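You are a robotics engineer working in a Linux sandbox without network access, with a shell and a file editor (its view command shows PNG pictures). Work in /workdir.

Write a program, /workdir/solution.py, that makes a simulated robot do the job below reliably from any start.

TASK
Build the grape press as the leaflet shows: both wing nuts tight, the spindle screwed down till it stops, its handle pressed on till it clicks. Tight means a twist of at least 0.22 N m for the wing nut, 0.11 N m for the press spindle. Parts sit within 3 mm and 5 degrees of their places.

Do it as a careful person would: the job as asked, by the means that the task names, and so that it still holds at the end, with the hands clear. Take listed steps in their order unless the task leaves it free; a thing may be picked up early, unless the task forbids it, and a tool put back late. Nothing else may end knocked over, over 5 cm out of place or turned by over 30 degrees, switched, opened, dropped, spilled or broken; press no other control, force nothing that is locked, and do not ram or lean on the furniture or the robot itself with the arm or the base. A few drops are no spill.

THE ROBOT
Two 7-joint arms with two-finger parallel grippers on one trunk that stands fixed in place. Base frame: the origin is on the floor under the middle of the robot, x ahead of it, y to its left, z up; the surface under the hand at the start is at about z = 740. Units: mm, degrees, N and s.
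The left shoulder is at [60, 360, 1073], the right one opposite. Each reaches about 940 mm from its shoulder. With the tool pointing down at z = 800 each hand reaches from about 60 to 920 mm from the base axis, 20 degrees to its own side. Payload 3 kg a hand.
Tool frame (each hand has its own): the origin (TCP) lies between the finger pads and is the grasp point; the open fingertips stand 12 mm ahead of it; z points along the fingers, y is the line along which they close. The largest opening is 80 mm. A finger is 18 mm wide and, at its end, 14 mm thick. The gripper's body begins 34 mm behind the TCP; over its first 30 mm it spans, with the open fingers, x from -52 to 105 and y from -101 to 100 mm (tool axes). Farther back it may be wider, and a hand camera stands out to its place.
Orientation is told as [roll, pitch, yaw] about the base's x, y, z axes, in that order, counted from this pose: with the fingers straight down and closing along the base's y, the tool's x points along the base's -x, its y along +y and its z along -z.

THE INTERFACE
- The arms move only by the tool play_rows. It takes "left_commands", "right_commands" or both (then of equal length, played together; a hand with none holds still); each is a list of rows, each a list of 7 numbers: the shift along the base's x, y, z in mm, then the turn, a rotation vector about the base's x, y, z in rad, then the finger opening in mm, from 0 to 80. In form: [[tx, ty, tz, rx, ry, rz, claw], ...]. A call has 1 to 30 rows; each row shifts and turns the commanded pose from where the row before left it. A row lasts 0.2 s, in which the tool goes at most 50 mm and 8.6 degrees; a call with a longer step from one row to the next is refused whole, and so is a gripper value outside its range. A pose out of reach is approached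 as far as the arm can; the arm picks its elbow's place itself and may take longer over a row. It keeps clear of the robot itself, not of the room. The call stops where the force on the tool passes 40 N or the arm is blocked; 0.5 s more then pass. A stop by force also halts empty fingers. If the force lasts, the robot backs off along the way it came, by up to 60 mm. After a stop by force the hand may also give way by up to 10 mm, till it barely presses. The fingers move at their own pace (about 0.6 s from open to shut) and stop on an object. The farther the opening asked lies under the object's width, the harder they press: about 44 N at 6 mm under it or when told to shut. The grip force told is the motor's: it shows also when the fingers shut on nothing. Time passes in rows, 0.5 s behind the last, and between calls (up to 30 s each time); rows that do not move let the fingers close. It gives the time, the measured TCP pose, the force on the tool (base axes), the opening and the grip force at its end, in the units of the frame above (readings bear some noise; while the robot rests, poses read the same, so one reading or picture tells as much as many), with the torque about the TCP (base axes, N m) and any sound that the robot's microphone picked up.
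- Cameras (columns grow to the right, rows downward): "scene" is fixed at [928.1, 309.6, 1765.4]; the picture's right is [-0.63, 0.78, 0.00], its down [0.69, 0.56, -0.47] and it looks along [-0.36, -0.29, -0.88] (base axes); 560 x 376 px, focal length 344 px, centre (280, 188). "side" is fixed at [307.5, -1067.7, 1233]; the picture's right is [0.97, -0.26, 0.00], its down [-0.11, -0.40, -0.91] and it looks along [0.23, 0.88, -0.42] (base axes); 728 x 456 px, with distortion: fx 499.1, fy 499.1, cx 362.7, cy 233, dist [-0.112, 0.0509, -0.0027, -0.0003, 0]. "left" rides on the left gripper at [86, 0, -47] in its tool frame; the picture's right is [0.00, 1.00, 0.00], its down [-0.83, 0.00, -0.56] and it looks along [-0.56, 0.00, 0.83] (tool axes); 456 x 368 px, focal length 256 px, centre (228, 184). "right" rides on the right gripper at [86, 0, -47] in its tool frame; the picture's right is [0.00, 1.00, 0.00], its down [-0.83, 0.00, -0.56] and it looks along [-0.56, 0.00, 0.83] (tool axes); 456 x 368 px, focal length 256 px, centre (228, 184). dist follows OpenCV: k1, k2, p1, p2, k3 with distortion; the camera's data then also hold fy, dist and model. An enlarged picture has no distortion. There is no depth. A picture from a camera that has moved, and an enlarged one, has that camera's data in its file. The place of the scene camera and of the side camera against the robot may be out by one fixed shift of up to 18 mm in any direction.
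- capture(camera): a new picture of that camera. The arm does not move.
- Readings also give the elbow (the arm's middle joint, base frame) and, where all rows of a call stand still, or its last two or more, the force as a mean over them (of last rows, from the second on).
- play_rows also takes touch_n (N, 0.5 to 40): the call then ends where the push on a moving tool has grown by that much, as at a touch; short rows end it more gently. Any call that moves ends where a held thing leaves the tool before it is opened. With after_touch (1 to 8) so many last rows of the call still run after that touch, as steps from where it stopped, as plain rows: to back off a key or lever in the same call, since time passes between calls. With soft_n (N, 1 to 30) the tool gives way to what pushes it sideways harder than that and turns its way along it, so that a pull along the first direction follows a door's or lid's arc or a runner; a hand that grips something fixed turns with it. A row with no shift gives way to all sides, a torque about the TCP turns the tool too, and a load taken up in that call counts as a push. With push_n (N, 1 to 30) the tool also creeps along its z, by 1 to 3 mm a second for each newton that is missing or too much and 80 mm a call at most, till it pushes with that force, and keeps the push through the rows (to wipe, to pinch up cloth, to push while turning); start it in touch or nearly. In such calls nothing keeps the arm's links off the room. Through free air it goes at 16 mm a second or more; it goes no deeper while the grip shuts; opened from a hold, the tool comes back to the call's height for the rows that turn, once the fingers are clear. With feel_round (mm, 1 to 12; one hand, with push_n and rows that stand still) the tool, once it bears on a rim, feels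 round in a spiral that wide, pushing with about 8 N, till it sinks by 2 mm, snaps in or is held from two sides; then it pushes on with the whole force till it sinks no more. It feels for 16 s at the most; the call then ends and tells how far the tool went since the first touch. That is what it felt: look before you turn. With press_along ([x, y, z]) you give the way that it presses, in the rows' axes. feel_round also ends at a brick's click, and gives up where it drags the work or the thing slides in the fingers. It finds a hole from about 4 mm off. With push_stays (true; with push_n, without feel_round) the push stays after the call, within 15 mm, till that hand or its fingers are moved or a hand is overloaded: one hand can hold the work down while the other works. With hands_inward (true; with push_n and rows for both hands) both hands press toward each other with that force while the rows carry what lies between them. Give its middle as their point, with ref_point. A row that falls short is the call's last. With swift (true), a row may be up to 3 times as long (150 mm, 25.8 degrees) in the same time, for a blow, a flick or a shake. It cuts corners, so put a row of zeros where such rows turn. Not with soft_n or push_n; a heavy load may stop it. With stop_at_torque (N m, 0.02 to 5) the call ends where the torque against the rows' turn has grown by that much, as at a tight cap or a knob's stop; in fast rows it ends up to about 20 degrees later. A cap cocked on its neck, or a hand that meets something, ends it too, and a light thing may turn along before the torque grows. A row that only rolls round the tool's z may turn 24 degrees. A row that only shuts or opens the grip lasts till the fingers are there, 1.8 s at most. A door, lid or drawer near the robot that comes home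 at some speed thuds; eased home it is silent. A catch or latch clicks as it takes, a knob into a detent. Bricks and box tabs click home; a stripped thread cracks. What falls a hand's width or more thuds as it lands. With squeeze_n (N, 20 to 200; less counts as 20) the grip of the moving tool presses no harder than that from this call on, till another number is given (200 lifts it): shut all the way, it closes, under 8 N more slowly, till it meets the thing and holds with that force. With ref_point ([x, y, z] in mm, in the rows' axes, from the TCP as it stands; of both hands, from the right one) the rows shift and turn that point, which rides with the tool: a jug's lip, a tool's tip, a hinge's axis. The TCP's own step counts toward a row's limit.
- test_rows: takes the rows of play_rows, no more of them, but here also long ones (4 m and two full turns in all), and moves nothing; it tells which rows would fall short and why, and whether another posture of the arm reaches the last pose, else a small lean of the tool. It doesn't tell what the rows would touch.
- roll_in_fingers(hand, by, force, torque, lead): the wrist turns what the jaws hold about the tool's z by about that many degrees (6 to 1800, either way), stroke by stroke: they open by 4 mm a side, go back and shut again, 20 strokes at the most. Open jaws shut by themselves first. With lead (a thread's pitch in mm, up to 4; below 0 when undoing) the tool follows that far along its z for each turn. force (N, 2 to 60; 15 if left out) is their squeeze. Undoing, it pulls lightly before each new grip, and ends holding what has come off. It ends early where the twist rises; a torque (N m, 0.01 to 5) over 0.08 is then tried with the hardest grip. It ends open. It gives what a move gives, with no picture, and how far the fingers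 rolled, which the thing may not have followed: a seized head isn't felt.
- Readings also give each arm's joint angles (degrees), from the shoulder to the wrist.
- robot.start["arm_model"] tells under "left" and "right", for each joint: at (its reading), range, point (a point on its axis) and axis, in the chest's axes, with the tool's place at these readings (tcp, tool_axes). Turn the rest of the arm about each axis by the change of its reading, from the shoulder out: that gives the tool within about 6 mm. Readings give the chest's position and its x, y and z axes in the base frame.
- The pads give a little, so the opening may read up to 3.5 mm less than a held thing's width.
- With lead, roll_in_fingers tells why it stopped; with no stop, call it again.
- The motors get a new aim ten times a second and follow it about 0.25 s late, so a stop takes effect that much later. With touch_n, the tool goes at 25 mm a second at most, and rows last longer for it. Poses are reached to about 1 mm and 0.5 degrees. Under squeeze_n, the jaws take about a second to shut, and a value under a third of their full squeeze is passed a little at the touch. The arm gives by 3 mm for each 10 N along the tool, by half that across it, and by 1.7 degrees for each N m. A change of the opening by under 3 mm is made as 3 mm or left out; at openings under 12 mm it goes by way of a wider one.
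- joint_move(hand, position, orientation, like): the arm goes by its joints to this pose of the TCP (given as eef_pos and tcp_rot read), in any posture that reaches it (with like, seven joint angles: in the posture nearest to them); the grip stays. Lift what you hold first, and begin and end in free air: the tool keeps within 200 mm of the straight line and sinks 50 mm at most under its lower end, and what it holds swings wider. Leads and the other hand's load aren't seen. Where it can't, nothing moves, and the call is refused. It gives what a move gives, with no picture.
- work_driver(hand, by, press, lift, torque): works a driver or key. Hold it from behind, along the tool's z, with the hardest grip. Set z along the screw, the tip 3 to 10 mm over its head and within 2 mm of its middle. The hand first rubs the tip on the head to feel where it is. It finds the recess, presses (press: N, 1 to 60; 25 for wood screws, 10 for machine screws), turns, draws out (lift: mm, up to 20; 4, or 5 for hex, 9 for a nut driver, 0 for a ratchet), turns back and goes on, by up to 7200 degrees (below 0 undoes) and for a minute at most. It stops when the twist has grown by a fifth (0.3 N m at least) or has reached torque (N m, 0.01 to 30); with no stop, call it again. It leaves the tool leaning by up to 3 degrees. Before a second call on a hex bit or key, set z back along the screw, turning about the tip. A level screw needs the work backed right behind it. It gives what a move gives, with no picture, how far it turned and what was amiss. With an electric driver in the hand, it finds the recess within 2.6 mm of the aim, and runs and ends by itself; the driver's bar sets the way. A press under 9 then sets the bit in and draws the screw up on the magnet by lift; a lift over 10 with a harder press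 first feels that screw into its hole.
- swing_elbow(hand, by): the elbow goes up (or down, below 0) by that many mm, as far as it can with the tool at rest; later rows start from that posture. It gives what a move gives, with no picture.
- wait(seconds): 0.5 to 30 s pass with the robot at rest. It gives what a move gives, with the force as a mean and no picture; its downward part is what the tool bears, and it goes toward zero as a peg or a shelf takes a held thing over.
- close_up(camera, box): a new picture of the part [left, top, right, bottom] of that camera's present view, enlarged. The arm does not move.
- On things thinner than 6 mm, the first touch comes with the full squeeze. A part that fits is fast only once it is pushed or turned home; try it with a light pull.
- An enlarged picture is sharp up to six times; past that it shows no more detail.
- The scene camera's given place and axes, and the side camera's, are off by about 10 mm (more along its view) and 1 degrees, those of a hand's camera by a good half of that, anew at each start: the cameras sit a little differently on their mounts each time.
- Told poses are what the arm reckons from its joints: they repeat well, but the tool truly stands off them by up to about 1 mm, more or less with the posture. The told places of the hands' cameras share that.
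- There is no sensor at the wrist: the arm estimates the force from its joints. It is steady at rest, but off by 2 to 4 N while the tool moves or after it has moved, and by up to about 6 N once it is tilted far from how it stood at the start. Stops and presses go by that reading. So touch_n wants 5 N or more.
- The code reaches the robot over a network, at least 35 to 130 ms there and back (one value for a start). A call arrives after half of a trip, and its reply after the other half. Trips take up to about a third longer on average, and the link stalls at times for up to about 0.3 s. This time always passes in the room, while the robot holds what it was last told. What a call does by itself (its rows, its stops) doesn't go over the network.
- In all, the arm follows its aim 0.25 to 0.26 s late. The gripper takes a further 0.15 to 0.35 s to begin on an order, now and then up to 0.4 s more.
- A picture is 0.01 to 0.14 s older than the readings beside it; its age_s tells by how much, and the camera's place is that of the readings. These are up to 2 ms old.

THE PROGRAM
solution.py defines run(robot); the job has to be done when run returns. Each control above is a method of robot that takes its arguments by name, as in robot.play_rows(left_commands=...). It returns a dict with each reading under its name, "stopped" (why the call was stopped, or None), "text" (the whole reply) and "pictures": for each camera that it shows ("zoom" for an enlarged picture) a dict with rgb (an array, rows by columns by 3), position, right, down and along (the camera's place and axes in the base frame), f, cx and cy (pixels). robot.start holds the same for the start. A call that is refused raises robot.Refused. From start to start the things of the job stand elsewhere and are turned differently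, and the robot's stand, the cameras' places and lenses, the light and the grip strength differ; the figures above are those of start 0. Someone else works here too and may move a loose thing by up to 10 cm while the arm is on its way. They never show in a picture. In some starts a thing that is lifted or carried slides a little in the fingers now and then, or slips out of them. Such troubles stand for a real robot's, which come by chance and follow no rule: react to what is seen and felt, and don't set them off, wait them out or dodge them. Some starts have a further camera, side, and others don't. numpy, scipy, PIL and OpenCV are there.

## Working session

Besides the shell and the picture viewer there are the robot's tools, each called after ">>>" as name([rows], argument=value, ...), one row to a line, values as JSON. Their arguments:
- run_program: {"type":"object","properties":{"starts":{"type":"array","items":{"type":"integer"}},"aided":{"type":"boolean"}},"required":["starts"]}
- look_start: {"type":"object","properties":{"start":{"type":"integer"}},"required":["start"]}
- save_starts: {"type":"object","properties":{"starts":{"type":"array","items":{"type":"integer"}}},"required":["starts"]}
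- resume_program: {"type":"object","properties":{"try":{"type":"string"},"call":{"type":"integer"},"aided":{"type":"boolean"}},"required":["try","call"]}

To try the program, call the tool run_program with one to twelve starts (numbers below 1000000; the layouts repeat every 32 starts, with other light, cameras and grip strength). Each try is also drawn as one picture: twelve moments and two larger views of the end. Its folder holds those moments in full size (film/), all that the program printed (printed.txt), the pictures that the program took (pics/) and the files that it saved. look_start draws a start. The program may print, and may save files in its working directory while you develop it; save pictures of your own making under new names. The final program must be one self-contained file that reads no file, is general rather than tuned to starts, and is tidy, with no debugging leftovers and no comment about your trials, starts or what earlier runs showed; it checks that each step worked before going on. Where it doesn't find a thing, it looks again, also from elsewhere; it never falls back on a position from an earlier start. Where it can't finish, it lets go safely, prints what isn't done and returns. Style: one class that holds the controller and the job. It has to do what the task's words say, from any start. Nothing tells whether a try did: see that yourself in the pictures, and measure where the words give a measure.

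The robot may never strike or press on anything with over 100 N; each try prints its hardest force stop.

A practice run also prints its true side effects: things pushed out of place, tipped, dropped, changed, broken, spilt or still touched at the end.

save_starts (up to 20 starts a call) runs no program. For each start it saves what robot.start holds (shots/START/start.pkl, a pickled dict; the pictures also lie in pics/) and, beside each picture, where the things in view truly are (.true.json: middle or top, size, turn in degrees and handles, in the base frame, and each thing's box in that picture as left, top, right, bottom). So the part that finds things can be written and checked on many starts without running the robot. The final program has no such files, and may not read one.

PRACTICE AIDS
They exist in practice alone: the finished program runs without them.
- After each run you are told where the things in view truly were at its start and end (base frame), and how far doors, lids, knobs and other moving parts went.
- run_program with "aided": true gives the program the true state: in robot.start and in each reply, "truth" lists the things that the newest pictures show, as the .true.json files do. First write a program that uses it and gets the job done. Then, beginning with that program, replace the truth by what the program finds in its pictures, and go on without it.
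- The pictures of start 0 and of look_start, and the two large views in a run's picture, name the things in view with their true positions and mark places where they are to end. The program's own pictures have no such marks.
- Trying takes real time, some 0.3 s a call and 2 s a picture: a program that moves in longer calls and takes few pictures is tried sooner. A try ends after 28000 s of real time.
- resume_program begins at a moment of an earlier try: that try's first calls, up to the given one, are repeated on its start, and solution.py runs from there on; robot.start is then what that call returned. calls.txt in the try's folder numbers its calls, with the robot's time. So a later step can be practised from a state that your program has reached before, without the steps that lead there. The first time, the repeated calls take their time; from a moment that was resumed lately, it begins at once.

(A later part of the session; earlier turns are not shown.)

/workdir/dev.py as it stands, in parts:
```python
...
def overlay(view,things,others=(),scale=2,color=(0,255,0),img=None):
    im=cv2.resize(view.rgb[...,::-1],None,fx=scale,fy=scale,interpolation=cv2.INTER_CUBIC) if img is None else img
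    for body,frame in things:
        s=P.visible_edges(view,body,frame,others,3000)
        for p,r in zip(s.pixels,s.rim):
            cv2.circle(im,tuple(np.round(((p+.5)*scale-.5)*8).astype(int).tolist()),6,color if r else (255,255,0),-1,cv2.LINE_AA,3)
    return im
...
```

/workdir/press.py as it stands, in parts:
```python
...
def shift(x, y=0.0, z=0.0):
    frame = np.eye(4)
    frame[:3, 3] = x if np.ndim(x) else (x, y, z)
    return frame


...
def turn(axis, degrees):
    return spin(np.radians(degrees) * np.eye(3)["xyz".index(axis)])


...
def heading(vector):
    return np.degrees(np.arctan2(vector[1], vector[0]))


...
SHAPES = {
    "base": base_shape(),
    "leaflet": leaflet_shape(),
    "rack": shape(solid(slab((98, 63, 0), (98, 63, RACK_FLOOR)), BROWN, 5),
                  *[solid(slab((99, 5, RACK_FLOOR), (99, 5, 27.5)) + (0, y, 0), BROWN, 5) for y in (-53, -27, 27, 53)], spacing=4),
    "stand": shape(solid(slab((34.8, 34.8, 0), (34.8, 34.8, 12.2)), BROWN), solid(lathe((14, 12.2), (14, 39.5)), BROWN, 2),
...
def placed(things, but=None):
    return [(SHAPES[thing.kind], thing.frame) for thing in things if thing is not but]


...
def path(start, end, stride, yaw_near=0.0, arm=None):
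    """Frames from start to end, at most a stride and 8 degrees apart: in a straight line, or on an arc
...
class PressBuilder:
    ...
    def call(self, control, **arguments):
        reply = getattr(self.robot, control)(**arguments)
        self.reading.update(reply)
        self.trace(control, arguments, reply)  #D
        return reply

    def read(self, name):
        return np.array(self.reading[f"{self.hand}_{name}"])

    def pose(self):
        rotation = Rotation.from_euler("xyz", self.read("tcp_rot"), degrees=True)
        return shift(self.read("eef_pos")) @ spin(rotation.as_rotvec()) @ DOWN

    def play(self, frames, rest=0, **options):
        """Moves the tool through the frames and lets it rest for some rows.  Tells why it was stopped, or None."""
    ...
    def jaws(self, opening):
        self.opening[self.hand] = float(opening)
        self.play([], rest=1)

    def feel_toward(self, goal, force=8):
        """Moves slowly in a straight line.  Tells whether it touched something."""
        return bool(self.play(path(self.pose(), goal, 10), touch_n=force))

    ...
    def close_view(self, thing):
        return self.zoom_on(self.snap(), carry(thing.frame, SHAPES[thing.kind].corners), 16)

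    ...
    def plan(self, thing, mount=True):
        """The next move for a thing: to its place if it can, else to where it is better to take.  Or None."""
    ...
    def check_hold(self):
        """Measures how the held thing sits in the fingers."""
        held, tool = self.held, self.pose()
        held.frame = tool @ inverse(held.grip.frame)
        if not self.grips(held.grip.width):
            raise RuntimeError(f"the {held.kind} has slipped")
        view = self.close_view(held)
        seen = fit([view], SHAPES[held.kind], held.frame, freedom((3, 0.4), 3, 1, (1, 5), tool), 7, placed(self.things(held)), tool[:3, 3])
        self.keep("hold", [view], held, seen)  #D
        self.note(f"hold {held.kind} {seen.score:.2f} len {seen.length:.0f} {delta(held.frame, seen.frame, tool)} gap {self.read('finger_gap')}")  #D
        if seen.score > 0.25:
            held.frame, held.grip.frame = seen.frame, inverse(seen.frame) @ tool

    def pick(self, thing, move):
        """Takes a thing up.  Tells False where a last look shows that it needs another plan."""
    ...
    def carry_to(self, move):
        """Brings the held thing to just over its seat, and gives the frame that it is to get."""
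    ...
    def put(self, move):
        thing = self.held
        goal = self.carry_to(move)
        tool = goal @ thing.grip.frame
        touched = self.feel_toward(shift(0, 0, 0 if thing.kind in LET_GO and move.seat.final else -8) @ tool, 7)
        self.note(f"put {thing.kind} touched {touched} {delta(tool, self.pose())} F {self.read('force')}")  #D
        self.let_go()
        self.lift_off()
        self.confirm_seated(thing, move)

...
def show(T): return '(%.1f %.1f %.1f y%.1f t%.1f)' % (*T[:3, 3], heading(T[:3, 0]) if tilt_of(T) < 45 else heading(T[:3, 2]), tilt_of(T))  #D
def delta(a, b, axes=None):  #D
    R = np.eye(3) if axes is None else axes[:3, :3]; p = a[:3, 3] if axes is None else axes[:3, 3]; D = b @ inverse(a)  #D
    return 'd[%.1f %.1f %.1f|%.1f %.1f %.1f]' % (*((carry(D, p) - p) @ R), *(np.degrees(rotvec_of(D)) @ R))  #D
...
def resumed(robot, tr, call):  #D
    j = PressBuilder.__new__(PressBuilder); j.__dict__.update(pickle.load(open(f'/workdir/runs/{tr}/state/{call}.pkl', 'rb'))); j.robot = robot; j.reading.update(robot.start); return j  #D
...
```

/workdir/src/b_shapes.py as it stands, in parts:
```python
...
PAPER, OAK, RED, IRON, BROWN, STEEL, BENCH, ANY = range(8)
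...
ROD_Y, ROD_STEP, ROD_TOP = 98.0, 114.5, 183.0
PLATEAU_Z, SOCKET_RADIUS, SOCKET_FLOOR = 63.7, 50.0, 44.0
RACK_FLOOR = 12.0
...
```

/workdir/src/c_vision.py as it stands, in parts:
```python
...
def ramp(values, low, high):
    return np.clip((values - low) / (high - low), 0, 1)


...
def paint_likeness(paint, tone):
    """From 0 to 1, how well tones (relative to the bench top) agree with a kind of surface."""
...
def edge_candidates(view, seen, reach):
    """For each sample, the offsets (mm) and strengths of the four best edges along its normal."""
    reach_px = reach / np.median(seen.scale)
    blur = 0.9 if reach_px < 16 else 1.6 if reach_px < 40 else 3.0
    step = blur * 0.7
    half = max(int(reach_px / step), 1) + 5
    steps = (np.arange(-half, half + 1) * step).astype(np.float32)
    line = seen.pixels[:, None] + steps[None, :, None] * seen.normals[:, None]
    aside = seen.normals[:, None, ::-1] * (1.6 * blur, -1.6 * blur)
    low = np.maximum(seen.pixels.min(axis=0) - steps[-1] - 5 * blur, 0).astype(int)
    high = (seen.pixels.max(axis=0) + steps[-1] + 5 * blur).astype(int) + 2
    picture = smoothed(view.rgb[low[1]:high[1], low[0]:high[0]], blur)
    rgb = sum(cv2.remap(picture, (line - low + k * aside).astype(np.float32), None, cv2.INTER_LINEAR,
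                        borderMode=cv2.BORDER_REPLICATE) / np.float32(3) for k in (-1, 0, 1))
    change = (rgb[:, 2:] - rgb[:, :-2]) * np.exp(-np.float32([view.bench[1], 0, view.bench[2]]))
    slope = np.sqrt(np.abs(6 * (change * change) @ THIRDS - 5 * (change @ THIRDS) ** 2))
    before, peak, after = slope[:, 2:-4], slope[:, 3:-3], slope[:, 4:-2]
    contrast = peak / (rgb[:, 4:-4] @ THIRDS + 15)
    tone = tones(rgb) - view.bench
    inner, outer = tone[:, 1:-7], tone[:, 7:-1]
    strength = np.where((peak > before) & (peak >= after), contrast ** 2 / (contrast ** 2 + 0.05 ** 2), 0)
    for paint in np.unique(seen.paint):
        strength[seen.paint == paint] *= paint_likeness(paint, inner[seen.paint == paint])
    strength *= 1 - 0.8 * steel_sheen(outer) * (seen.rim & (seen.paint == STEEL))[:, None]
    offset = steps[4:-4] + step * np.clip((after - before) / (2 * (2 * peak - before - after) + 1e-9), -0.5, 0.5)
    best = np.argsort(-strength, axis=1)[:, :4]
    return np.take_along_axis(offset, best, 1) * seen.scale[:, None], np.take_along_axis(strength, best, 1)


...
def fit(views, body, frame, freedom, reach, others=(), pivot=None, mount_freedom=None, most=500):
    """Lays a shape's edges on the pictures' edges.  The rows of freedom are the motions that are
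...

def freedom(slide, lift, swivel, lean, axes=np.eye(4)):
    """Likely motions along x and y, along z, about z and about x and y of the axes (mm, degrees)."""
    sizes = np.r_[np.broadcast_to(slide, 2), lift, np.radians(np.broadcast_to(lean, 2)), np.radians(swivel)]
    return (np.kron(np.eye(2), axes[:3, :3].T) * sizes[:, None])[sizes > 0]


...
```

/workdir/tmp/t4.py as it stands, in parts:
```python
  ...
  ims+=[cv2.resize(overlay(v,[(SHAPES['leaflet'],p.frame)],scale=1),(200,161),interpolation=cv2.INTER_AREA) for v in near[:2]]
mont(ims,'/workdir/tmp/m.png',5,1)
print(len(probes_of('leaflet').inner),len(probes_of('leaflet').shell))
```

```bash
cd /workdir/runs; grep "confirm\|calib" 012_start25/log.txt | head -8 | cut -c1-150; grep -A6 "^229 \|^316 \|^429 " 012_start25/log.txt | grep -v STATE | cut -c1-150; cat > /workdir/tmp/k.py <<'E'
"""k.py run call_name ... : overlays of kept views"""
from loadS import *
import glob
ims=[]; run=sys.argv[1]
for a in sys.argv[2:]:
    if '_start' in a: run=a; continue
    for f in sorted(glob.glob(f'/workdir/runs/{run}/kept/{a}_*.pkl' if a.isdigit() else f'/workdir/runs/{run}/kept/{a}.pkl')):
        views,more,things=pickle.load(open(f,'rb'))
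        for v in views:
            sc=456/v.size[0]*float(os.environ.get('S',1))
            if more:
                t,seen=more[:2]
                im=overlay(v,[(SHAPES[t.kind],seen.frame)],[],sc) if not os.environ.get('RAW') else overlay(v,[],[],sc)
            else: im=overlay(v,placed(things),[],sc)
            cv2.putText(im,f.split('/')[-1][:-4],(3,15),0,.5,(255,255,255),1); ims.append(im)
c=int(os.environ.get('C',3))
while len(ims)%c and len(ims)>c: ims.append(ims[0]*0)
cv2.imwrite('/workdir/tmp/m.png',np.vstack([np.hstack(ims[i:i+c]) for i in range(0,len(ims),c)]))
E
cd /workdir/tmp; python k.py 012_start25 158 161 012_start8 425 449 454 443
```

```text
78 64 calibrated left (587.9 50.1 739.9 y-0.0 t0.0) 0.63
154 125 calibrated right (587.2 50.2 740.5 y-0.0 t0.0) 0.73
158 162 confirm stave 0.39 (682.8 176.4 740.0 y64.9 t0.0) -> (681.0 177.5 740.0 y56.4 t0.0) 1
161 165 confirm stave 0.52 (681.0 177.5 740.0 y56.4 t0.0) -> (682.8 176.5 740.0 y64.3 t0.0) 1
164 167 confirm stave 0.39 (682.8 176.5 740.0 y64.3 t0.0) -> (681.1 177.2 740.0 y56.9 t0.0) 1
167 169 confirm stave 0.50 (681.1 177.2 740.0 y56.9 t0.0) -> (682.7 176.7 740.0 y64.3 t0.0) 1
170 171 confirm stave 0.40 (682.7 176.7 740.0 y64.3 t0.0) -> (681.0 177.6 740.0 y56.6 t0.0) 1
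173 173 confirm stave 0.50 (681.0 177.6 740.0 y56.6 t0.0) -> (682.9 176.2 740.0 y64.3 t0.0) 1
229 243 seated stave 0.57 len 254 d[-0.5 -0.7 -0.7|0.5 0.1 0.2]
229 243 plan stave right lean 0/0 to (541.3 69.2 784.0 y-112.5 t0.0) cost 3
232 248 confirm stave 0.69 (416.0 324.2 740.0 y-90.1 t0.0) -> (414.8 323.6 740.0 y-89.9 t0.0) 1
238 255 hold stave 0.76 len 242 d[-0.1 -0.0 -0.4|-0.2 -0.5 0.8] gap 14.0
243 264 hold stave 0.78 len 206 d[0.1 -0.2 -0.0|0.3 0.0 1.0] gap 14.0
244 264 seat base 0.79 len 1151 d[-0.6 -0.2 0.5|0.0 0.0 0.0]
246 266 put stave touched True d[0.8 -0.4 16.5|0.0 0.4 -0.3] F [ 0.1  0.2 -1.2]
250 269 seated stave 0.71 len 195 d[-0.6 -0.7 -1.5|0.1 -0.2 -0.1]
--
316 372 seated stave 0.68 len 176 d[-0.3 -0.7 -1.7|-0.1 0.1 -0.1]
316 372 plan stave right lean 8/8 to (606.7 3.9 784.0 y22.5 t0.0) cost 13
321 386 confirm stave 0.72 (378.7 163.1 740.0 y-136.2 t0.0) -> (378.4 163.1 740.0 y-136.7 t0.0) 1
327 394 hold stave 0.80 len 237 d[0.0 -0.3 -0.3|-0.4 -0.3 1.7] gap 14.0
333 407 hold stave 0.81 len 237 d[-0.5 0.2 -0.1|-0.0 0.0 0.3] gap 14.0
334 407 seat base 0.76 len 1227 d[-0.7 -0.0 0.5|0.0 0.0 0.0]
336 409 put stave touched True d[-0.1 -0.0 16.8|0.0 -0.3 -0.1] F [-2.2 -0.9 -1.3]
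340 412 seated stave 0.80 len 228 d[-1.3 0.1 -0.9|-0.1 -0.1 0.0]
--
429 539 seated sleeve 0.64 len 150 d[-0.7 0.3 -0.9|-0.0 0.7 0.0]
429 539 plan beam right lean 0/0 to (587.5 50.1 890.5 y90.0 t0.0) cost 6
433 550 confirm beam 0.59 (475.4 -348.4 740.0 y62.3 t0.0) -> (474.9 -349.0 740.0 y62.3 t0.0) 1
438 561 hold beam 0.82 len 226 d[-0.0 0.1 0.1|0.1 -0.2 0.1] gap 33.8
442 566 hold beam 0.75 len 226 d[-0.3 0.2 0.3|-0.4 0.2 0.1] gap 33.8
443 566 seat base 0.74 len 222 d[-0.8 0.2 0.2|0.0 0.0 -0.1]
445 570 put beam touched True d[0.5 0.3 17.2|-0.1 -0.2 -0.0] F [-1.1 -0.6 -1.2]
448 573 seated beam 0.74 len 452 d[-1.4 -0.7 0.2|0.1 0.1 0.1]
```

View /workdir/tmp/m.png

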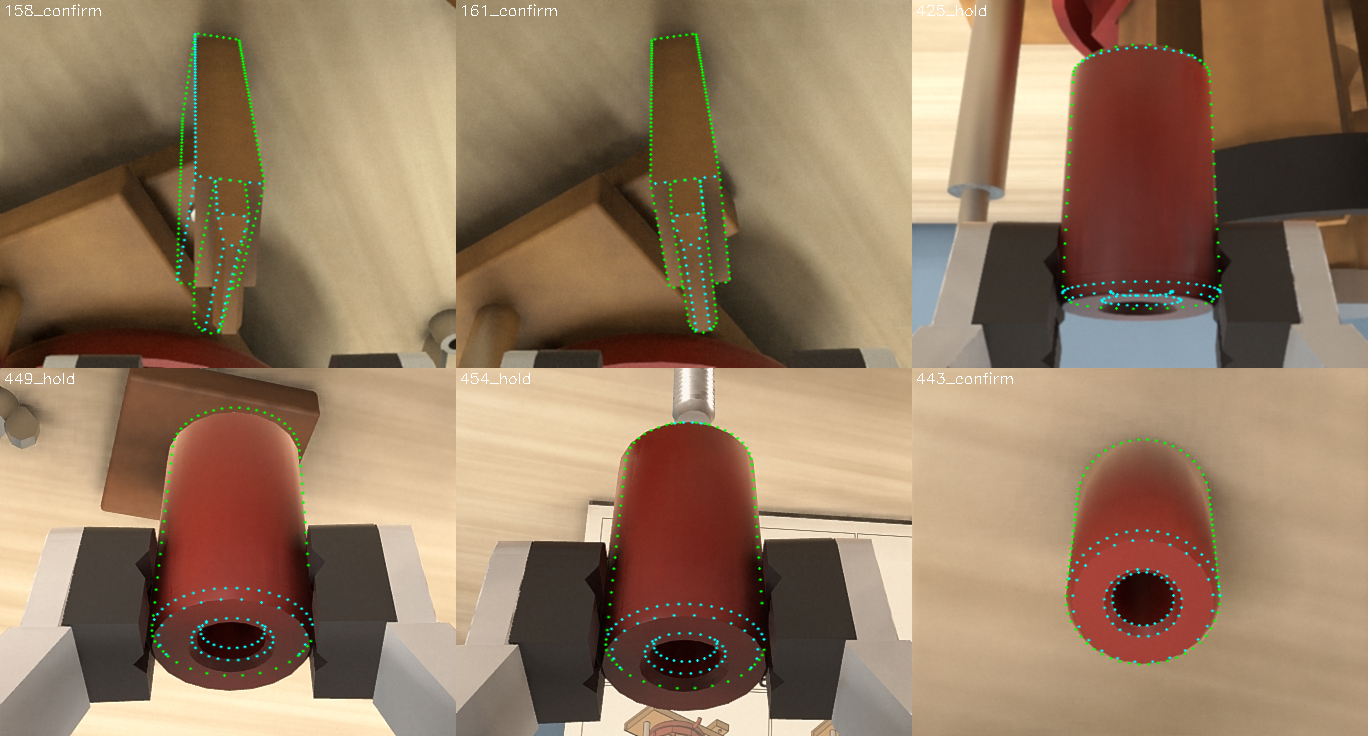

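```bash
cd /workdir; python - <<'E'
s=open('src/c_vision.py').read()
s=s.replace('''        strength[seen.paint == paint] *= paint_likeness(paint, inner[seen.paint == paint])
''','''        gloss = 0.7 * ramp(-np.median(seen.scale), -0.3, -0.15) if paint == RED else 0.0
        strength[seen.paint == paint] *= np.maximum(paint_likeness(paint, inner[seen.paint == paint]), gloss)
''')
s=s.replace('''def freedom(''','''def track(views, body, frame, freedom, others, pivot=None):
    """A fit of a thing that is most likely where it was thought to be, but may have shifted."""
    near = fit(views, body, frame, 0.25 * freedom, 2.2, others, pivot)
    far = fit(views, body, frame, freedom, 8, others, pivot)
    return far if far.score > near.score + 0.06 else near


def freedom(''')
open('src/c_vision.py','w').write(s)
s=open('src/b_shapes.py').read()
s=s.replace("63.7, 50.0, 44.0","63.7, 50.0, 42.0")
open('src/b_shapes.py','w').write(s)
E
cat > tmp/t7.py <<'E'
from loadS import *
import glob
for f in sorted(glob.glob('/workdir/runs/012_start*/kept/*_hold.pkl')):
    views,(t,seen),things=pickle.load(open(f,'rb'))
    if t.kind!='sleeve': continue
    v=views[0]; tool=v.screens[0][1].copy(); tool[:3,3]=(v.screens[0][1][:3,3]+v.screens[1][1][:3,3])/2
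    for r,k in((2.2,.25),(8,1)):
        s=fit(views,SHAPES[t.kind],t.frame,k*freedom((3,.4),3,1,(1,5),tool),r,[],tool[:3,3]); print(f[-28:],'%.2f'%s.score,delta(t.frame,s.frame,tool),'%.2f'%(1/v.f*100),end=' ')
    print()
E
cd tmp; python t7.py; ls ../runs/012_start25/state
```

```text
12_start25/kept/392_hold.pkl 0.64 d[-0.1 0.1 -0.0|-0.1 -0.1 0.0] 0.16 12_start25/kept/392_hold.pkl 0.69 d[0.0 0.4 -0.1|-0.2 0.1 0.0] 0.16 
12_start25/kept/398_hold.pkl 0.55 d[0.4 -0.0 -0.3|0.0 0.7 0.0] 0.15 12_start25/kept/398_hold.pkl 0.59 d[1.4 -0.0 -2.0|0.4 2.5 -0.1] 0.15 
12_start25/kept/416_hold.pkl 0.75 d[0.0 0.0 0.5|-0.0 -0.1 -0.0] 0.12 12_start25/kept/416_hold.pkl 0.73 d[-0.6 0.1 1.0|-0.3 -2.9 -0.3] 0.12 
12_start25/kept/421_hold.pkl 0.67 d[-0.8 -0.1 -0.5|0.0 0.5 -0.0] 0.12 12_start25/kept/421_hold.pkl 0.76 d[-0.8 -0.3 -0.7|0.2 3.7 0.0] 0.12 
012_start8/kept/425_hold.pkl 0.65 d[0.4 -0.1 0.2|0.2 0.0 -0.1] 0.14 012_start8/kept/425_hold.pkl 0.68 d[0.7 -0.3 -0.0|0.3 -0.3 -0.1] 0.14 
012_start8/kept/430_hold.pkl 0.54 d[-0.1 0.0 0.3|-0.1 0.1 0.0] 0.13 012_start8/kept/430_hold.pkl 0.62 d[-1.2 0.2 -0.3|-0.6 5.3 0.2] 0.13 
012_start8/kept/449_hold.pkl 0.67 d[-0.1 0.1 0.5|-0.1 -0.2 -0.0] 0.14 012_start8/kept/449_hold.pkl 0.68 d[-0.4 0.2 0.7|0.0 -0.0 0.0] 0.14 
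012_start8/kept/454_hold.pkl 0.53 d[-0.7 0.0 -0.3|0.0 -1.1 0.0] 0.14 012_start8/kept/454_hold.pkl 0.69 d[3.1 -0.1 -3.3|0.4 -4.0 0.0] 0.14 
154.pkl
173.pkl
206.pkl
229.pkl
250.pkl
272.pkl
294.pkl
316.pkl
340.pkl
362.pkl
383.pkl
405.pkl
429.pkl
448.pkl
```

```bash
cd /workdir; sed -i 's/near.score + 0.06 else near/near.score + 0.08 else near/' src/c_vision.py
python - <<'E'
s=open('src/i_handle.py').read()
s=s.replace("seen = fit([view], SHAPES[held.kind], held.frame, freedom((3, 0.4), 3, 1, (1, 5), tool), 7, placed(self.things(held)), tool[:3, 3])",
"seen = track([view], SHAPES[held.kind], held.frame, freedom((3, 0.6), 3, 1.5, (1.5, 5), tool), placed(self.things(held)), tool[:3, 3])")
s=s.replace("else -8) @ tool, 7)","else -3) @ tool, 14)")
open('src/i_handle.py','w').write(s)
E
cat > solution.py <<'E'
import sys,os; sys.path.insert(0,'/workdir')
os.environ['OMP_NUM_THREADS']='1'
from press import *
def run(robot):
    j=resumed(robot,'012_start25',448)
    try:
        for _ in range(4):
            thing,move=next((t,m) for t in j.loose if t.kind=='nut' and (m:=j.plan(t)))
            j.note(f'plan {move.hand} {show(move.goal)} {move.grip.width} {move.grip.pitch}')
            if j.pick(thing,move):
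                if move.seat.final: break
                j.put(move)
        goal=j.carry_to(move); j.move,j.goal=move,goal
        j.save()
        tool=goal@thing.grip.frame
        j.feel_toward(shift(0,0,-20)@tool,6); j.note('touch '+delta(tool,j.pose()))
        j.close_view(thing); j.save()
    except Exception: j.note(traceback.format_exc()); print(traceback.format_exc()[-300:])
E
python -c "import dev"
```

```text
(no output)
```

>>> resume_program(try="012_start25", call=448)

```text
start 25: the program ran to its end; ended at 630 s after 40 calls; force stops 0; side effects: gp nut2 is still touched; picture: runs/013_start25/film.png
truly, at the start (base frame, mm): oak stave middle [628.0, 386.0, 787.0], turned 62.0 degrees; oak stave middle [682.0, 176.0, 787.0], turned -115.0 degrees; oak stave middle [367.0, 222.0, 787.0], turned 94.0 degrees; oak stave middle [765.0, 189.0, 787.0], turned -124.0 degrees; oak stave middle [685.0, 388.0, 787.0], turned -3.0 degrees; oak stave middle [431.0, 191.0, 787.0], turned -74.0 degrees; oak stave middle [378.0, 163.0, 787.0], turned 43.0 degrees; oak stave middle [415.0, 324.0, 787.0], turned 90.0 degrees; wooden ram middle [459.0, 101.0, 781.0], turned -106.0 degrees; iron hoop middle [650.0, -185.0, 748.0], turned -1.0 degrees; spacer sleeve middle [475.0, -39.0, 758.0], turned 149.0 degrees; spacer sleeve middle [496.0, 8.0, 758.0], turned -10.0 degrees; oak crossbeam middle [475.0, -349.0, 752.0], turned 62.0 degrees; wing nut middle [728.0, 20.0, 750.0], turned 22.0 degrees; wing nut middle [832.0, -44.0, 750.0], turned -59.0 degrees; press spindle middle [636.0, -193.0, 751.0], turned 66.0 degrees
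truly, at the end (base frame, mm): oak stave middle [633.0, 31.0, 829.0], turned 67.0 degrees; oak stave middle [541.0, 30.0, 830.0], turned -67.0 degrees; oak stave middle [367.0, 222.0, 787.0], turned 94.0 degrees; oak stave middle [606.0, 96.0, 829.0], turned -23.0 degrees; oak stave middle [568.0, 96.0, 829.0], turned 23.0 degrees; oak stave middle [633.0, 69.0, 829.0], turned -67.0 degrees; oak stave middle [606.0, 4.0, 829.0], turned -157.0 degrees; oak stave middle [541.0, 69.0, 829.0], turned 68.0 degrees; wooden ram middle [587.0, 50.0, 845.0], turned 105.0 degrees; iron hoop middle [587.0, 50.0, 869.0], turned -90.0 degrees; spacer sleeve middle [587.0, 148.0, 873.0], turned -49.0 degrees; spacer sleeve middle [586.0, -48.0, 873.0], turned -9.0 degrees; oak crossbeam middle [587.0, 49.0, 903.0], turned 90.0 degrees; wing nut middle [728.0, 20.0, 750.0], turned 22.0 degrees; wing nut middle [587.0, -48.0, 927.0], turned 180.0 degrees; press spindle middle [636.0, -193.0, 751.0], turned 66.0 degrees
```

```bash
cd /workdir/runs/013_start25; cat log.txt | cut -c1-160; tail -5 trace.txt | cut -c1-260; ls state; tail -3 calls.txt; head -3 calls.txt; ls pics | tail -4
```

```text
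448 573 plan right (776.5 -270.9 740.0 y-142.9 t0.0) 38 15.0
451 578 confirm nut 0.73 (832.3 -44.1 740.0 y120.5 t0.0) -> (831.6 -44.1 740.0 y120.7 t0.0) 1
457 588 hold nut 0.42 len 159 d[-0.4 0.2 0.2|-0.0 -0.1 -0.0] gap 37.1
462 598 hold nut 0.84 len 159 d[0.5 -0.1 -0.0|0.0 0.1 0.0] gap 37.1
464 600 put nut touched False d[0.5 -0.0 -0.1|-0.2 -0.0 0.2] F [-4.  -1.   3.1]
468 604 seated nut 0.82 len 165 d[0.9 -0.0 -0.4|-0.0 -0.1 0.2]
468 604 plan right (587.5 -47.9 923.0 y-0.0 t0.0) 38 0.0
471 611 confirm nut 0.74 (776.5 -270.9 740.0 y-142.9 t0.0) -> (777.4 -270.2 740.0 y-142.6 t0.0) 1
477 620 hold nut 0.77 len 162 d[-0.5 0.2 -0.2|0.0 -0.1 -0.1] gap 37.1
482 628 hold nut 0.82 len 162 d[0.1 -0.1 -0.2|0.0 0.1 0.0] gap 37.1
484 628 seat base 0.73 len 1124 d[-0.4 0.1 0.2|0.0 0.0 -0.0]
485 629 STATE
486 630 touch d[-0.3 -0.2 -6.4|0.1 0.1 -0.1]
488 630 STATE
478 625.8 play_rows {'right_commands': 23} | [587.6, -48.5, 949.9] [0.0, -0.1, 89.9] F[0.0, -1.4, -1.9] T[0.06, 0.01, 0.17] gap 37.1 J[50, 20, -21, 112, 9, 50, -66] | None
479 626.5 play_rows {'right_commands': 1, 'touch_n': 8} | [588.0, -49.3, 947.1] [0.0, -0.1, 89.9] F[-0.6, -1.5, -1.3] T[0.09, 0.07, 0.13] gap 37.1 J[50, 20, -21, 112, 10, 49, -66] | None
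480 627.5 play_rows {'right_commands': 2} | [588.0, -49.3, 947.0] [0.0, -0.1, 90.4] F[-0.9, -1.3, -0.5] T[0.07, 0.04, 0.13] gap 37.1 J[50, 20, -21, 112, 10, 49, -66] | None
485 628.8 play_rows {'right_commands': 2} | [587.2, -47.9, 947.2] [-0.2, 0.4, 89.9] F[-1.2, -0.7, -0.6] T[-0.08, -0.15, 0.15] gap 37.1 J[51, 20, -21, 112, 9, 49, -65] | None
486 630.3 play_rows {'right_commands': 3, 'touch_n': 6} | [586.9, -48.6, 932.5] [0.1, -0.1, 89.8] F[-0.3, -0.1, 0.6] T[-0.01, 0.05, 0.05] gap 37.1 J[50, 22, -20, 112, 10, 48, -66] | stopped in row 3 (right hand): the force on the tool changed by as much as was
485.pkl
488.pkl
486 630.3 s play_rows
487 630.3 s capture
488 630.4 s close_up
1 4.5 s play_rows
2 7.6 s play_rows
3 7.7 s capture
532_right.json
532_right.png
533_zoom.json
533_zoom.png
```

```bash
cd /workdir; cat > solution.py <<'E'
import sys,os; sys.path.insert(0,'/workdir')
os.environ['OMP_NUM_THREADS']='1'
from press import *
def run(robot):
    j=resumed(robot,'013_start25',488)
    def roll(by,step,**o):
        p=j.pose(); n=int(np.ceil(abs(by)/step))
        return j.play([p@turn('z',by*k/n) for k in range(1,n+1)],**o)
    try:
        for k in range(8):
            s=roll(150 if k==0 else 180,15,push_n=5,stop_at_torque=0.25)
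            if s: break
            j.jaws(48); roll(-180,23); j.jaws(0)
        j.close_view(j.held); j.save()
    except Exception: j.note(traceback.format_exc()); print(traceback.format_exc()[-300:])
E
python -c "import dev"
```

```text
(no output)
```

>>> resume_program(try="013_start25", call=488)

```text
start 25: the program ran to its end; ended at 669 s after 19 calls; force stops 0; side effects: gp beam is still touched; picture: runs/014_start25/film.png
truly, at the start (base frame, mm): oak stave middle [628.0, 386.0, 787.0], turned 62.0 degrees; oak stave middle [682.0, 176.0, 787.0], turned -115.0 degrees; oak stave middle [367.0, 222.0, 787.0], turned 94.0 degrees; oak stave middle [765.0, 189.0, 787.0], turned -124.0 degrees; oak stave middle [685.0, 388.0, 787.0], turned -3.0 degrees; oak stave middle [431.0, 191.0, 787.0], turned -74.0 degrees; oak stave middle [378.0, 163.0, 787.0], turned 43.0 degrees; oak stave middle [415.0, 324.0, 787.0], turned 90.0 degrees; wooden ram middle [459.0, 101.0, 781.0], turned -106.0 degrees; iron hoop middle [650.0, -185.0, 748.0], turned -1.0 degrees; spacer sleeve middle [475.0, -39.0, 758.0], turned 149.0 degrees; spacer sleeve middle [496.0, 8.0, 758.0], turned -10.0 degrees; oak crossbeam middle [475.0, -349.0, 752.0], turned 62.0 degrees; wing nut middle [728.0, 20.0, 750.0], turned 22.0 degrees; wing nut middle [832.0, -44.0, 750.0], turned -59.0 degrees; press spindle middle [636.0, -193.0, 751.0], turned 66.0 degrees
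truly, at the end (base frame, mm): oak stave middle [633.0, 31.0, 829.0], turned 67.0 degrees; oak stave middle [541.0, 30.0, 830.0], turned -67.0 degrees; oak stave middle [367.0, 222.0, 787.0], turned 94.0 degrees; oak stave middle [606.0, 96.0, 829.0], turned -23.0 degrees; oak stave middle [568.0, 96.0, 829.0], turned 23.0 degrees; oak stave middle [633.0, 69.0, 829.0], turned -67.0 degrees; oak stave middle [606.0, 4.0, 829.0], turned -157.0 degrees; oak stave middle [541.0, 69.0, 829.0], turned 68.0 degrees; wooden ram middle [587.0, 50.0, 845.0], turned 105.0 degrees; iron hoop middle [587.0, 50.0, 869.0], turned -90.0 degrees; spacer sleeve middle [587.0, 148.0, 873.0], turned -49.0 degrees; spacer sleeve middle [587.0, -48.0, 873.0], turned -9.0 degrees; oak crossbeam middle [587.0, 50.0, 903.0], turned 90.0 degrees; wing nut middle [728.0, 20.0, 750.0], turned 22.0 degrees; wing nut middle [587.0, -48.0, 925.0], turned -151.0 degrees; press spindle middle [636.0, -193.0, 751.0], turned 66.0 degrees
```

```bash
cd /workdir/runs/014_start25; cat log.txt | cut -c1-160; cat trace.txt | sed 's/play_rows//; s/_commands//' | cut -c1-330; tail -12 text.txt | cut -c1-400
```

```text
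507 669 STATE
489 634.2  {'right': 10, 'push_n': 5, 'stop_at_torque': 0.25} | [586.5, -47.5, 932.0] [0.1, 0.1, -60.4] F[-4.0, 0.5, 3.5] T[-0.1, -0.21, 0.25] gap 37.1 J[68, 26, -40, 112, 22, 49, 77] | None
490 635.8  {'right': 1} | [586.5, -47.5, 932.0] [0.1, 0.0, -60.6] F[-1.9, -0.2, -0.4] T[-0.02, -0.24, 0.24] gap 48.2 J[68, 26, -40, 112, 22, 50, 77] | None
491 638.0  {'right': 8} | [586.7, -48.4, 929.6] [-0.1, 0.1, 120.1] F[-0.4, -2.1, 0.5] T[0.02, -0.03, 0.2] gap 48.2 J[42, 21, -12, 113, 6, 47, -93] | None
492 639.7  {'right': 1} | [586.9, -48.4, 929.6] [-0.1, 0.0, 120.0] F[-0.4, -1.9, 0.6] T[0.04, 0.01, 0.17] gap 37.1 J[42, 21, -12, 113, 6, 47, -93] | None
493 642.7  {'right': 12, 'push_n': 5, 'stop_at_torque': 0.25} | [586.7, -47.7, 929.1] [0.0, 0.3, -60.2] F[-2.2, -0.9, 4.7] T[-0.08, 0.13, 0.07] gap 37.1 J[63, 25, -35, 112, 19, 49, 78] | None
494 644.3  {'right': 1} | [586.7, -47.7, 929.1] [0.0, 0.3, -60.2] F[0.2, -0.9, -1.2] T[-0.04, 0.06, 0.07] gap 48.2 J[63, 25, -35, 112, 19, 49, 78] | None
495 646.4  {'right': 8} | [587.2, -47.6, 927.2] [0.0, -0.1, 120.3] F[-0.1, -0.6, -1.8] T[-0.05, 0.02, 0.1] gap 48.2 J[35, 21, -5, 113, 2, 46, -91] | None
496 647.9  {'right': 1} | [586.9, -48.0, 926.9] [0.1, -0.1, 119.7] F[-2.1, -2.3, -1.1] T[-0.1, 0.01, 0.05] gap 38.2 J[35, 21, -5, 113, 2, 47, -91] | None
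497 652.5  {'right': 12, 'push_n': 5, 'stop_at_torque': 0.25} | [586.8, -47.9, 925.8] [0.1, -0.2, -60.4] F[-2.4, -1.3, 2.8] T[-0.05, -0.2, 0.19] gap 38.2 J[57, 24, -28, 112, 15, 47, 81] | None
498 653.9  {'right': 1} | [586.7, -48.0, 925.7] [0.0, -0.2, -60.4] F[-1.3, -0.3, -0.7] T[-0.13, -0.09, 0.21] gap 47.9 J[57, 24, -28, 112, 15, 47, 81] | None
499 656.0  {'right': 8} | [587.2, -48.2, 923.7] [-0.2, 0.3, 120.0] F[-1.0, -0.8, -1.1] T[-0.02, -0.13, 0.11] gap 47.9 J[30, 21, 0, 113, -1, 46, -89] | None
500 657.9  {'right': 1} | [587.1, -47.9, 923.7] [-0.1, 0.3, 119.7] F[-1.8, -0.7, -1.6] T[-0.11, -0.18, 0.06] gap 38.2 J[31, 21, 0, 113, 0, 46, -89] | None
501 662.4  {'right': 12, 'push_n': 5, 'stop_at_torque': 0.25} | [586.9, -47.9, 923.0] [-0.3, -0.1, -60.2] F[-5.5, -2.2, 8.5] T[-0.16, 0.11, 0.19] gap 38.2 J[53, 23, -24, 112, 12, 47, 83] | None
502 663.8  {'right': 1} | [586.9, -47.9, 923.0] [-0.3, -0.1, -60.3] F[-0.7, 0.1, 0.2] T[-0.13, -0.06, 0.18] gap 47.9 J[53, 23, -24, 112, 12, 47, 83] | None
503 666.1  {'right': 8} | [587.0, -48.8, 920.0] [0.4, -0.2, 120.1] F[-1.3, 0.0, -0.9] T[-0.19, -0.25, 0.2] gap 47.9 J[26, 22, 4, 113, -2, 46, -88] | None
504 667.8  {'right': 1} | [589.4, -53.8, 919.6] [0.9, 0.3, 118.3] F[1.7, -12.7, -1.9] T[-0.17, -0.26, -0.49] gap 42.5 J[27, 22, 4, 112, -2, 47, -87] | None
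505 669.1  {'right': 12, 'push_n': 5, 'stop_at_torque': 0.25} | [586.1, -48.3, 915.9] [0.3, 0.7, 82.8] F[-2.4, -0.1, -0.9] T[-0.06, 0.04, 0.64] gap 35.6 J[31, 22, -1, 113, 0, 46, -52] | stopped in row 4 (right hand): the torque grew by the amount asked; the commanded pose is now the measured one
right joints allow a turn about the tool's z of: [240.0, -150.0]
== 501
right joints allow a turn about the tool's z of: [60.0, -330.0]
== 502
right joints allow a turn about the tool's z of: [60.0, -330.0]
== 503
right joints allow a turn about the tool's z of: [240.0, -150.0]
== 504
right joints allow a turn about the tool's z of: [240.0, -150.0]
== 505
right joints allow a turn about the tool's z of: [200.0, -190.0]
stopped in row 4 (right hand): the torque grew by the amount asked; the commanded pose is now the measured one
```

```bash
cd /workdir; cat > solution.py <<'E'
import sys,os; sys.path.insert(0,'/workdir')
os.environ['OMP_NUM_THREADS']='1'
from press import *
def run(robot):
    j=resumed(robot,'013_start25',488)
    p0=j.pose(); lead=1.25; total=0
    def roll(by,step,down=0,rest=0,**o):
        p=j.pose(); n=int(np.ceil(abs(by)/step))
        return j.play([p@shift(0,0,(by*lead/360+down)*k/n)@turn('z',by*k/n) for k in range(1,n+1)],rest,**o)
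    def back():
        j.jaws(48); p=j.pose(); g=shift(p0[:3,3]-(0,0,total*lead/360)-p[:3,3])
        j.play([shift(g[:3,3]*k/8)@p@turn('z',-22.5*k) for k in range(1,9)],1); j.jaws(0)
    try:
        for k in range(16):
            y0=heading(j.pose()[:,0])
            s=roll(150 if k==0 else 180,15 if k<11 else 6,1.0 if k==0 else 0,stop_at_torque=0.12)
            total+=(y0-heading(j.pose()[:,0])+20)%360-20
            j.note(f'stroke {k} total {total:.0f} z {j.pose()[2,3]:.1f} T {j.read("ft_torque")} F {j.read("force")} gap {j.read("finger_gap")} {s}')
            if s and k>8: break
            if not s: back()
        j.save()
        for k in range(22):
            roll(4,4,rest=2); j.note(f'yaw {heading(j.pose()[:,0]):.1f} T {j.read("ft_torque")} F {j.read("force")} gap {j.read("finger_gap")} j7 {j.read("joint angles")[6]}')
        j.close_view(j.held)
    except Exception: j.note(traceback.format_exc()); print(traceback.format_exc()[-300:])
E
```

```text
(no output)
```

>>> resume_program(try="013_start25", call=488)

```text
start 25: the program ran to its end; ended at 711 s after 50 calls; force stops 0; side effects: gp nut2 is still touched; picture: runs/015_start25/film.png
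truly, at the start (base frame, mm): oak stave middle [628.0, 386.0, 787.0], turned 62.0 degrees; oak stave middle [682.0, 176.0, 787.0], turned -115.0 degrees; oak stave middle [367.0, 222.0, 787.0], turned 94.0 degrees; oak stave middle [765.0, 189.0, 787.0], turned -124.0 degrees; oak stave middle [685.0, 388.0, 787.0], turned -3.0 degrees; oak stave middle [431.0, 191.0, 787.0], turned -74.0 degrees; oak stave middle [378.0, 163.0, 787.0], turned 43.0 degrees; oak stave middle [415.0, 324.0, 787.0], turned 90.0 degrees; wooden ram middle [459.0, 101.0, 781.0], turned -106.0 degrees; iron hoop middle [650.0, -185.0, 748.0], turned -1.0 degrees; spacer sleeve middle [475.0, -39.0, 758.0], turned 149.0 degrees; spacer sleeve middle [496.0, 8.0, 758.0], turned -10.0 degrees; oak crossbeam middle [475.0, -349.0, 752.0], turned 62.0 degrees; wing nut middle [728.0, 20.0, 750.0], turned 22.0 degrees; wing nut middle [832.0, -44.0, 750.0], turned -59.0 degrees; press spindle middle [636.0, -193.0, 751.0], turned 66.0 degrees
truly, at the end (base frame, mm): oak stave middle [633.0, 31.0, 829.0], turned 67.0 degrees; oak stave middle [541.0, 30.0, 830.0], turned -67.0 degrees; oak stave middle [367.0, 222.0, 787.0], turned 94.0 degrees; oak stave middle [606.0, 96.0, 829.0], turned -23.0 degrees; oak stave middle [568.0, 96.0, 829.0], turned 23.0 degrees; oak stave middle [633.0, 69.0, 829.0], turned -67.0 degrees; oak stave middle [606.0, 4.0, 829.0], turned -157.0 degrees; oak stave middle [541.0, 69.0, 829.0], turned 68.0 degrees; wooden ram middle [587.0, 50.0, 845.0], turned 105.0 degrees; iron hoop middle [587.0, 50.0, 869.0], turned -90.0 degrees; spacer sleeve middle [587.0, 148.0, 873.0], turned -49.0 degrees; spacer sleeve middle [586.0, -48.0, 873.0], turned -9.0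 degrees; oak crossbeam middle [587.0, 49.0, 903.0], turned 90.0 degrees; wing nut middle [728.0, 20.0, 750.0], turned 22.0 degrees; wing nut middle [587.0, -48.0, 923.0], turned -139.0 degrees; press spindle middle [636.0, -193.0, 751.0], turned 66.0 degrees
```

```bash
cd /workdir/runs/015_start25; cat log.txt | cut -c1-140; grep -v "^==\|joints allow\|^stopped" text.txt | sort | uniq -c | head
```

```text
489 631 stroke 0 total 5 z 932.4 T [ 0.02 -0.11  0.26] F [-0.3 -2.   1.1] gap 37.1 stopped in row 2 (right hand): the torque grew by the amo
490 634 stroke 1 total 185 z 931.9 T [-0.11 -0.1   0.2 ] F [ 0.6  3.6 -1.6] gap 37.1 None
494 644 stroke 2 total 365 z 931.0 T [0.18 0.29 0.12] F [ 1.8  3.  -0.2] gap 37.1 None
498 654 stroke 3 total 545 z 929.3 T [-0.24 -0.2   0.19] F [ 1.2 12.7 -0.3] gap 37.1 None
502 660 stroke 4 total 554 z 930.0 T [-0.11 -0.19  0.23] F [-2.5 -0.1 -0.7] gap 37.1 stopped in row 2 (right hand): the torque grew by the a
503 663 stroke 5 total 688 z 929.7 T [-0.16  0.    0.16] F [ 1.6  2.  -0.3] gap 37.1 stopped in row 10 (right hand): the torque grew by the 
504 664 stroke 6 total 739 z 929.3 T [-0.32 -0.49  0.02] F [-3.1  6.9 -1.1] gap 37.1 stopped in row 5 (right hand): the torque grew by the a
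505 667 stroke 7 total 760 z 929.7 T [-0.2  -0.24  0.16] F [ 6.8 -4.8 -0.5] gap 37.1 None
509 675 stroke 8 total 814 z 929.6 T [-0.09  0.09  0.18] F [ 0.4 -0.7 -1.1] gap 37.1 stopped in row 5 (right hand): the torque grew by the a
510 678 stroke 9 total 940 z 929.5 T [ 0.09 -0.19  0.06] F [6.  0.9 0.2] gap 37.1 None
514 685 stroke 10 total 948 z 928.9 T [-0.07 -0.05  0.14] F [-0.4  1.3 -1.2] gap 37.1 stopped in row 2 (right hand): the torque grew by the 
514 685 STATE
515 686 yaw -142.0 T [-0.1   0.11  0.1 ] F [ 0.8  0.1 -1.3] gap 37.1 j7 -48.1
516 687 yaw -146.0 T [-0.1   0.14  0.08] F [ 0.3  0.  -1.4] gap 37.1 j7 -44.1
517 688 yaw -149.9 T [-0.08 -0.02  0.21] F [-1.5  1.6 -1.1] gap 37.1 j7 -40.2
518 689 yaw -154.1 T [-0.27 -0.02  0.15] F [-1.3  3.3 -1. ] gap 37.1 j7 -36.1
519 690 yaw -158.1 T [-0.17  0.    0.13] F [-1.2  3.  -1. ] gap 37.1 j7 -32.1
520 692 yaw -162.0 T [-0.06  0.01  0.19] F [-1.   1.  -1.4] gap 37.1 j7 -28.1
521 693 yaw -165.9 T [ 0.03 -0.11  0.17] F [-2.1  1.  -1.3] gap 37.1 j7 -24.2
522 694 yaw -170.2 T [ 0.07 -0.24  0.3 ] F [-3.6  2.3 -0.5] gap 37.1 j7 -20.0
523 695 yaw -173.9 T [-0.07 -0.08  0.28] F [-3.5  2.7 -1.3] gap 37.1 j7 -16.3
524 696 yaw -178.0 T [-0.42 -0.13  0.24] F [-2.9  5.7 -1.6] gap 37.1 j7 -12.3
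525 698 yaw 178.1 T [-0.16 -0.01  0.15] F [-3.7  5.3 -2.3] gap 37.1 j7 -8.3
526 699 yaw 173.9 T [-0.31 -0.02  0.23] F [-1.   4.3 -0.4] gap 37.1 j7 -4.3
527 700 yaw 169.9 T [-0.07  0.11  0.19] F [-2.   4.  -0.3] gap 37.1 j7 -0.2
528 701 yaw 166.0 T [-0.02  0.03  0.14] F [-2.2  3.9 -0.6] gap 37.1 j7 3.7
529 702 yaw 161.9 T [-0.18  0.08  0.11] F [ 0.2  7.2 -0.2] gap 37.1 j7 7.8
530 704 yaw 157.9 T [-0.18 -0.05  0.21] F [-0.3  8.3 -1.1] gap 37.1 j7 11.6
531 705 yaw 153.9 T [-0.4  -0.14  0.18] F [-0.4  8.8 -1. ] gap 37.1 j7 15.7
532 706 yaw 150.1 T [-0.22  0.02  0.15] F [ 0.4  8.8 -0.9] gap 37.1 j7 19.5
533 707 yaw 146.0 T [ 0.01 -0.08  0.16] F [-0.7  7.  -0.4] gap 37.1 j7 23.5
534 708 yaw 141.9 T [ 0.01 -0.16  0.17] F [-0.5  8.2 -1.6] gap 37.1 j7 27.4
535 709 yaw 138.1 T [ 0.04 -0.01  0.19] F [-0.6  6.2 -0.8] gap 37.1 j7 31.3
536 711 yaw 134.0 T [-0.48  0.28  0.23] F [ 4.9 10.1 -1.2] gap 37.1 j7 35.4
      1 right hand out of reach, approached as far as the arm can: row 2 (row 2: joint 7 at its end (1 is at the shoulder); short by 0.0 mm and 10.0 degrees)
      1 right hand out of reach, approached as far as the arm can: row 5 (row 5: joint 7 at its end (1 is at the shoulder); short by 0.0 mm and 4.0 degrees)
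      1 right hand out of reach, approached as far as the arm can: row 9 (row 9: joint 7 at its end (1 is at the shoulder); short by 0.0 mm and 8.0 degrees)
```

```bash
cd /workdir; cat > solution.py <<'E'
import sys,os; sys.path.insert(0,'/workdir')
os.environ['OMP_NUM_THREADS']='1'
from press import *
def run(robot):
    j=resumed(robot,'013_start25',488)
    try:
        for k in range(5):
            r=j.call('roll_in_fingers',hand=j.hand,by=900,force=15,torque=0.3,lead=1.25)
            j.close_view(j.held)
            j.note(str([k for k in r if not k.startswith(('left_','right_'))]) if k==0 else '')
        print(robot.start.get('truth'))
    except Exception: j.note(traceback.format_exc()); print(traceback.format_exc()[-300:])
E
```

```text
(no output)
```

>>> resume_program(try="013_start25", call=488)

```text
start 25: the program ran to its end; ended at 822 s after 15 calls; force stops 0; side effects: none; picture: runs/016_start25/film.png
truly, at the start (base frame, mm): oak stave middle [628.0, 386.0, 787.0], turned 62.0 degrees; oak stave middle [682.0, 176.0, 787.0], turned -115.0 degrees; oak stave middle [367.0, 222.0, 787.0], turned 94.0 degrees; oak stave middle [765.0, 189.0, 787.0], turned -124.0 degrees; oak stave middle [685.0, 388.0, 787.0], turned -3.0 degrees; oak stave middle [431.0, 191.0, 787.0], turned -74.0 degrees; oak stave middle [378.0, 163.0, 787.0], turned 43.0 degrees; oak stave middle [415.0, 324.0, 787.0], turned 90.0 degrees; wooden ram middle [459.0, 101.0, 781.0], turned -106.0 degrees; iron hoop middle [650.0, -185.0, 748.0], turned -1.0 degrees; spacer sleeve middle [475.0, -39.0, 758.0], turned 149.0 degrees; spacer sleeve middle [496.0, 8.0, 758.0], turned -10.0 degrees; oak crossbeam middle [475.0, -349.0, 752.0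], turned 62.0 degrees; wing nut middle [728.0, 20.0, 750.0], turned 22.0 degrees; wing nut middle [832.0, -44.0, 750.0], turned -59.0 degrees; press spindle middle [636.0, -193.0, 751.0], turned 66.0 degrees
truly, at the end (base frame, mm): oak stave middle [633.0, 31.0, 829.0], turned 67.0 degrees; oak stave middle [541.0, 30.0, 830.0], turned -67.0 degrees; oak stave middle [367.0, 222.0, 787.0], turned 94.0 degrees; oak stave middle [606.0, 96.0, 829.0], turned -23.0 degrees; oak stave middle [568.0, 96.0, 829.0], turned 23.0 degrees; oak stave middle [633.0, 69.0, 829.0], turned -67.0 degrees; oak stave middle [606.0, 4.0, 829.0], turned -157.0 degrees; oak stave middle [541.0, 69.0, 829.0], turned 68.0 degrees; wooden ram middle [587.0, 50.0, 845.0], turned 105.0 degrees; iron hoop middle [587.0, 50.0, 869.0], turned -90.0 degrees; spacer sleeve middle [587.0, 148.0, 873.0], turned -49.0 degrees; spacer sleeve middle [586.0, -48.0, 873.0], turned -9.0 degrees; oak crossbeam middle [587.0, 49.0, 903.0], turned 90.0 degrees; wing nut middle [728.0, 20.0, 750.0], turned 22.0 degrees; wing nut middle [587.0, -48.0, 919.0], turned 172.0 degrees; press spindle middle [636.0, -193.0, 751.0], turned 66.0 degrees
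None
```

```bash
cd /workdir/runs/016_start25; cat log.txt | cut -c1-240; cut -c1-250 trace.txt; grep -v "joints allow" text.txt | cut -c1-500
```

```text
491 686 ['stopped', 'text', 'clock', 'chest position', 'chest axes', 'fingers rolled', 'strokes', 'pictures']
494 753 
497 798 
500 810 
503 822 
489 686.0 roll_in_fingers {'hand': 'right', 'by': 900, 'force': 15, 'torque': 0.3, 'lead': 1.25} | [587.0, -47.6, 929.8] [0.1, 0.2, -91.0] F[-0.1, -0.3, -1.3] T[-0.08, -0.03, 0.1] gap 57.2 J[50, 22, -20, 113, 10, 47, 115] | None
492 752.8 roll_in_fingers {'hand': 'right', 'by': 900, 'force': 15, 'torque': 0.3, 'lead': 1.25} | [586.9, -47.6, 928.0] [-0.1, 0.0, -91.7] F[-0.4, -0.4, 0.0] T[-0.11, -0.01, 0.07] gap 57.6 J[50, 22, -21, 112, 11, 47, 115] | None
495 798.0 roll_in_fingers {'hand': 'right', 'by': 900, 'force': 15, 'torque': 0.3, 'lead': 1.25} | [586.8, -48.1, 923.3] [-0.1, 0.1, -25.8] F[-0.8, 0.3, 1.7] T[-0.15, -0.16, 0.17] gap 15.8 J[45, 22, -15, 113, 8, 46, 51] | the grip shut on nothing
498 809.5 roll_in_fingers {'hand': 'right', 'by': 900, 'force': 15, 'torque': 0.3, 'lead': 1.25} | [586.9, -48.2, 923.8] [-0.1, 0.1, -33.1] F[-1.6, 0.1, 0.1] T[-0.11, -0.11, 0.12] gap 25.9 J[45, 22, -16, 113, 8, 47, 58] | the twist at the wrist rose 
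501 821.6 roll_in_fingers {'hand': 'right', 'by': 900, 'force': 15, 'torque': 0.3, 'lead': 1.25} | [587.0, -48.0, 924.5] [-0.1, 0.1, -38.3] F[-1.1, 0.7, -0.6] T[-0.18, -0.14, 0.1] gap 25.6 J[46, 22, -16, 113, 8, 47, 64] | the twist at the wrist rose 
== 489
fingers rolled: 900.0
strokes: 6
== 492
fingers rolled: 900.0
strokes: 6
== 495
fingers rolled: 321.0
strokes: 3
stopped: the grip shut on nothing
== 498
fingers rolled: 2.0
strokes: 2
stopped: the twist at the wrist rose to the torque asked for
== 501
fingers rolled: 2.0
strokes: 2
stopped: the twist at the wrist rose to the torque asked for
```

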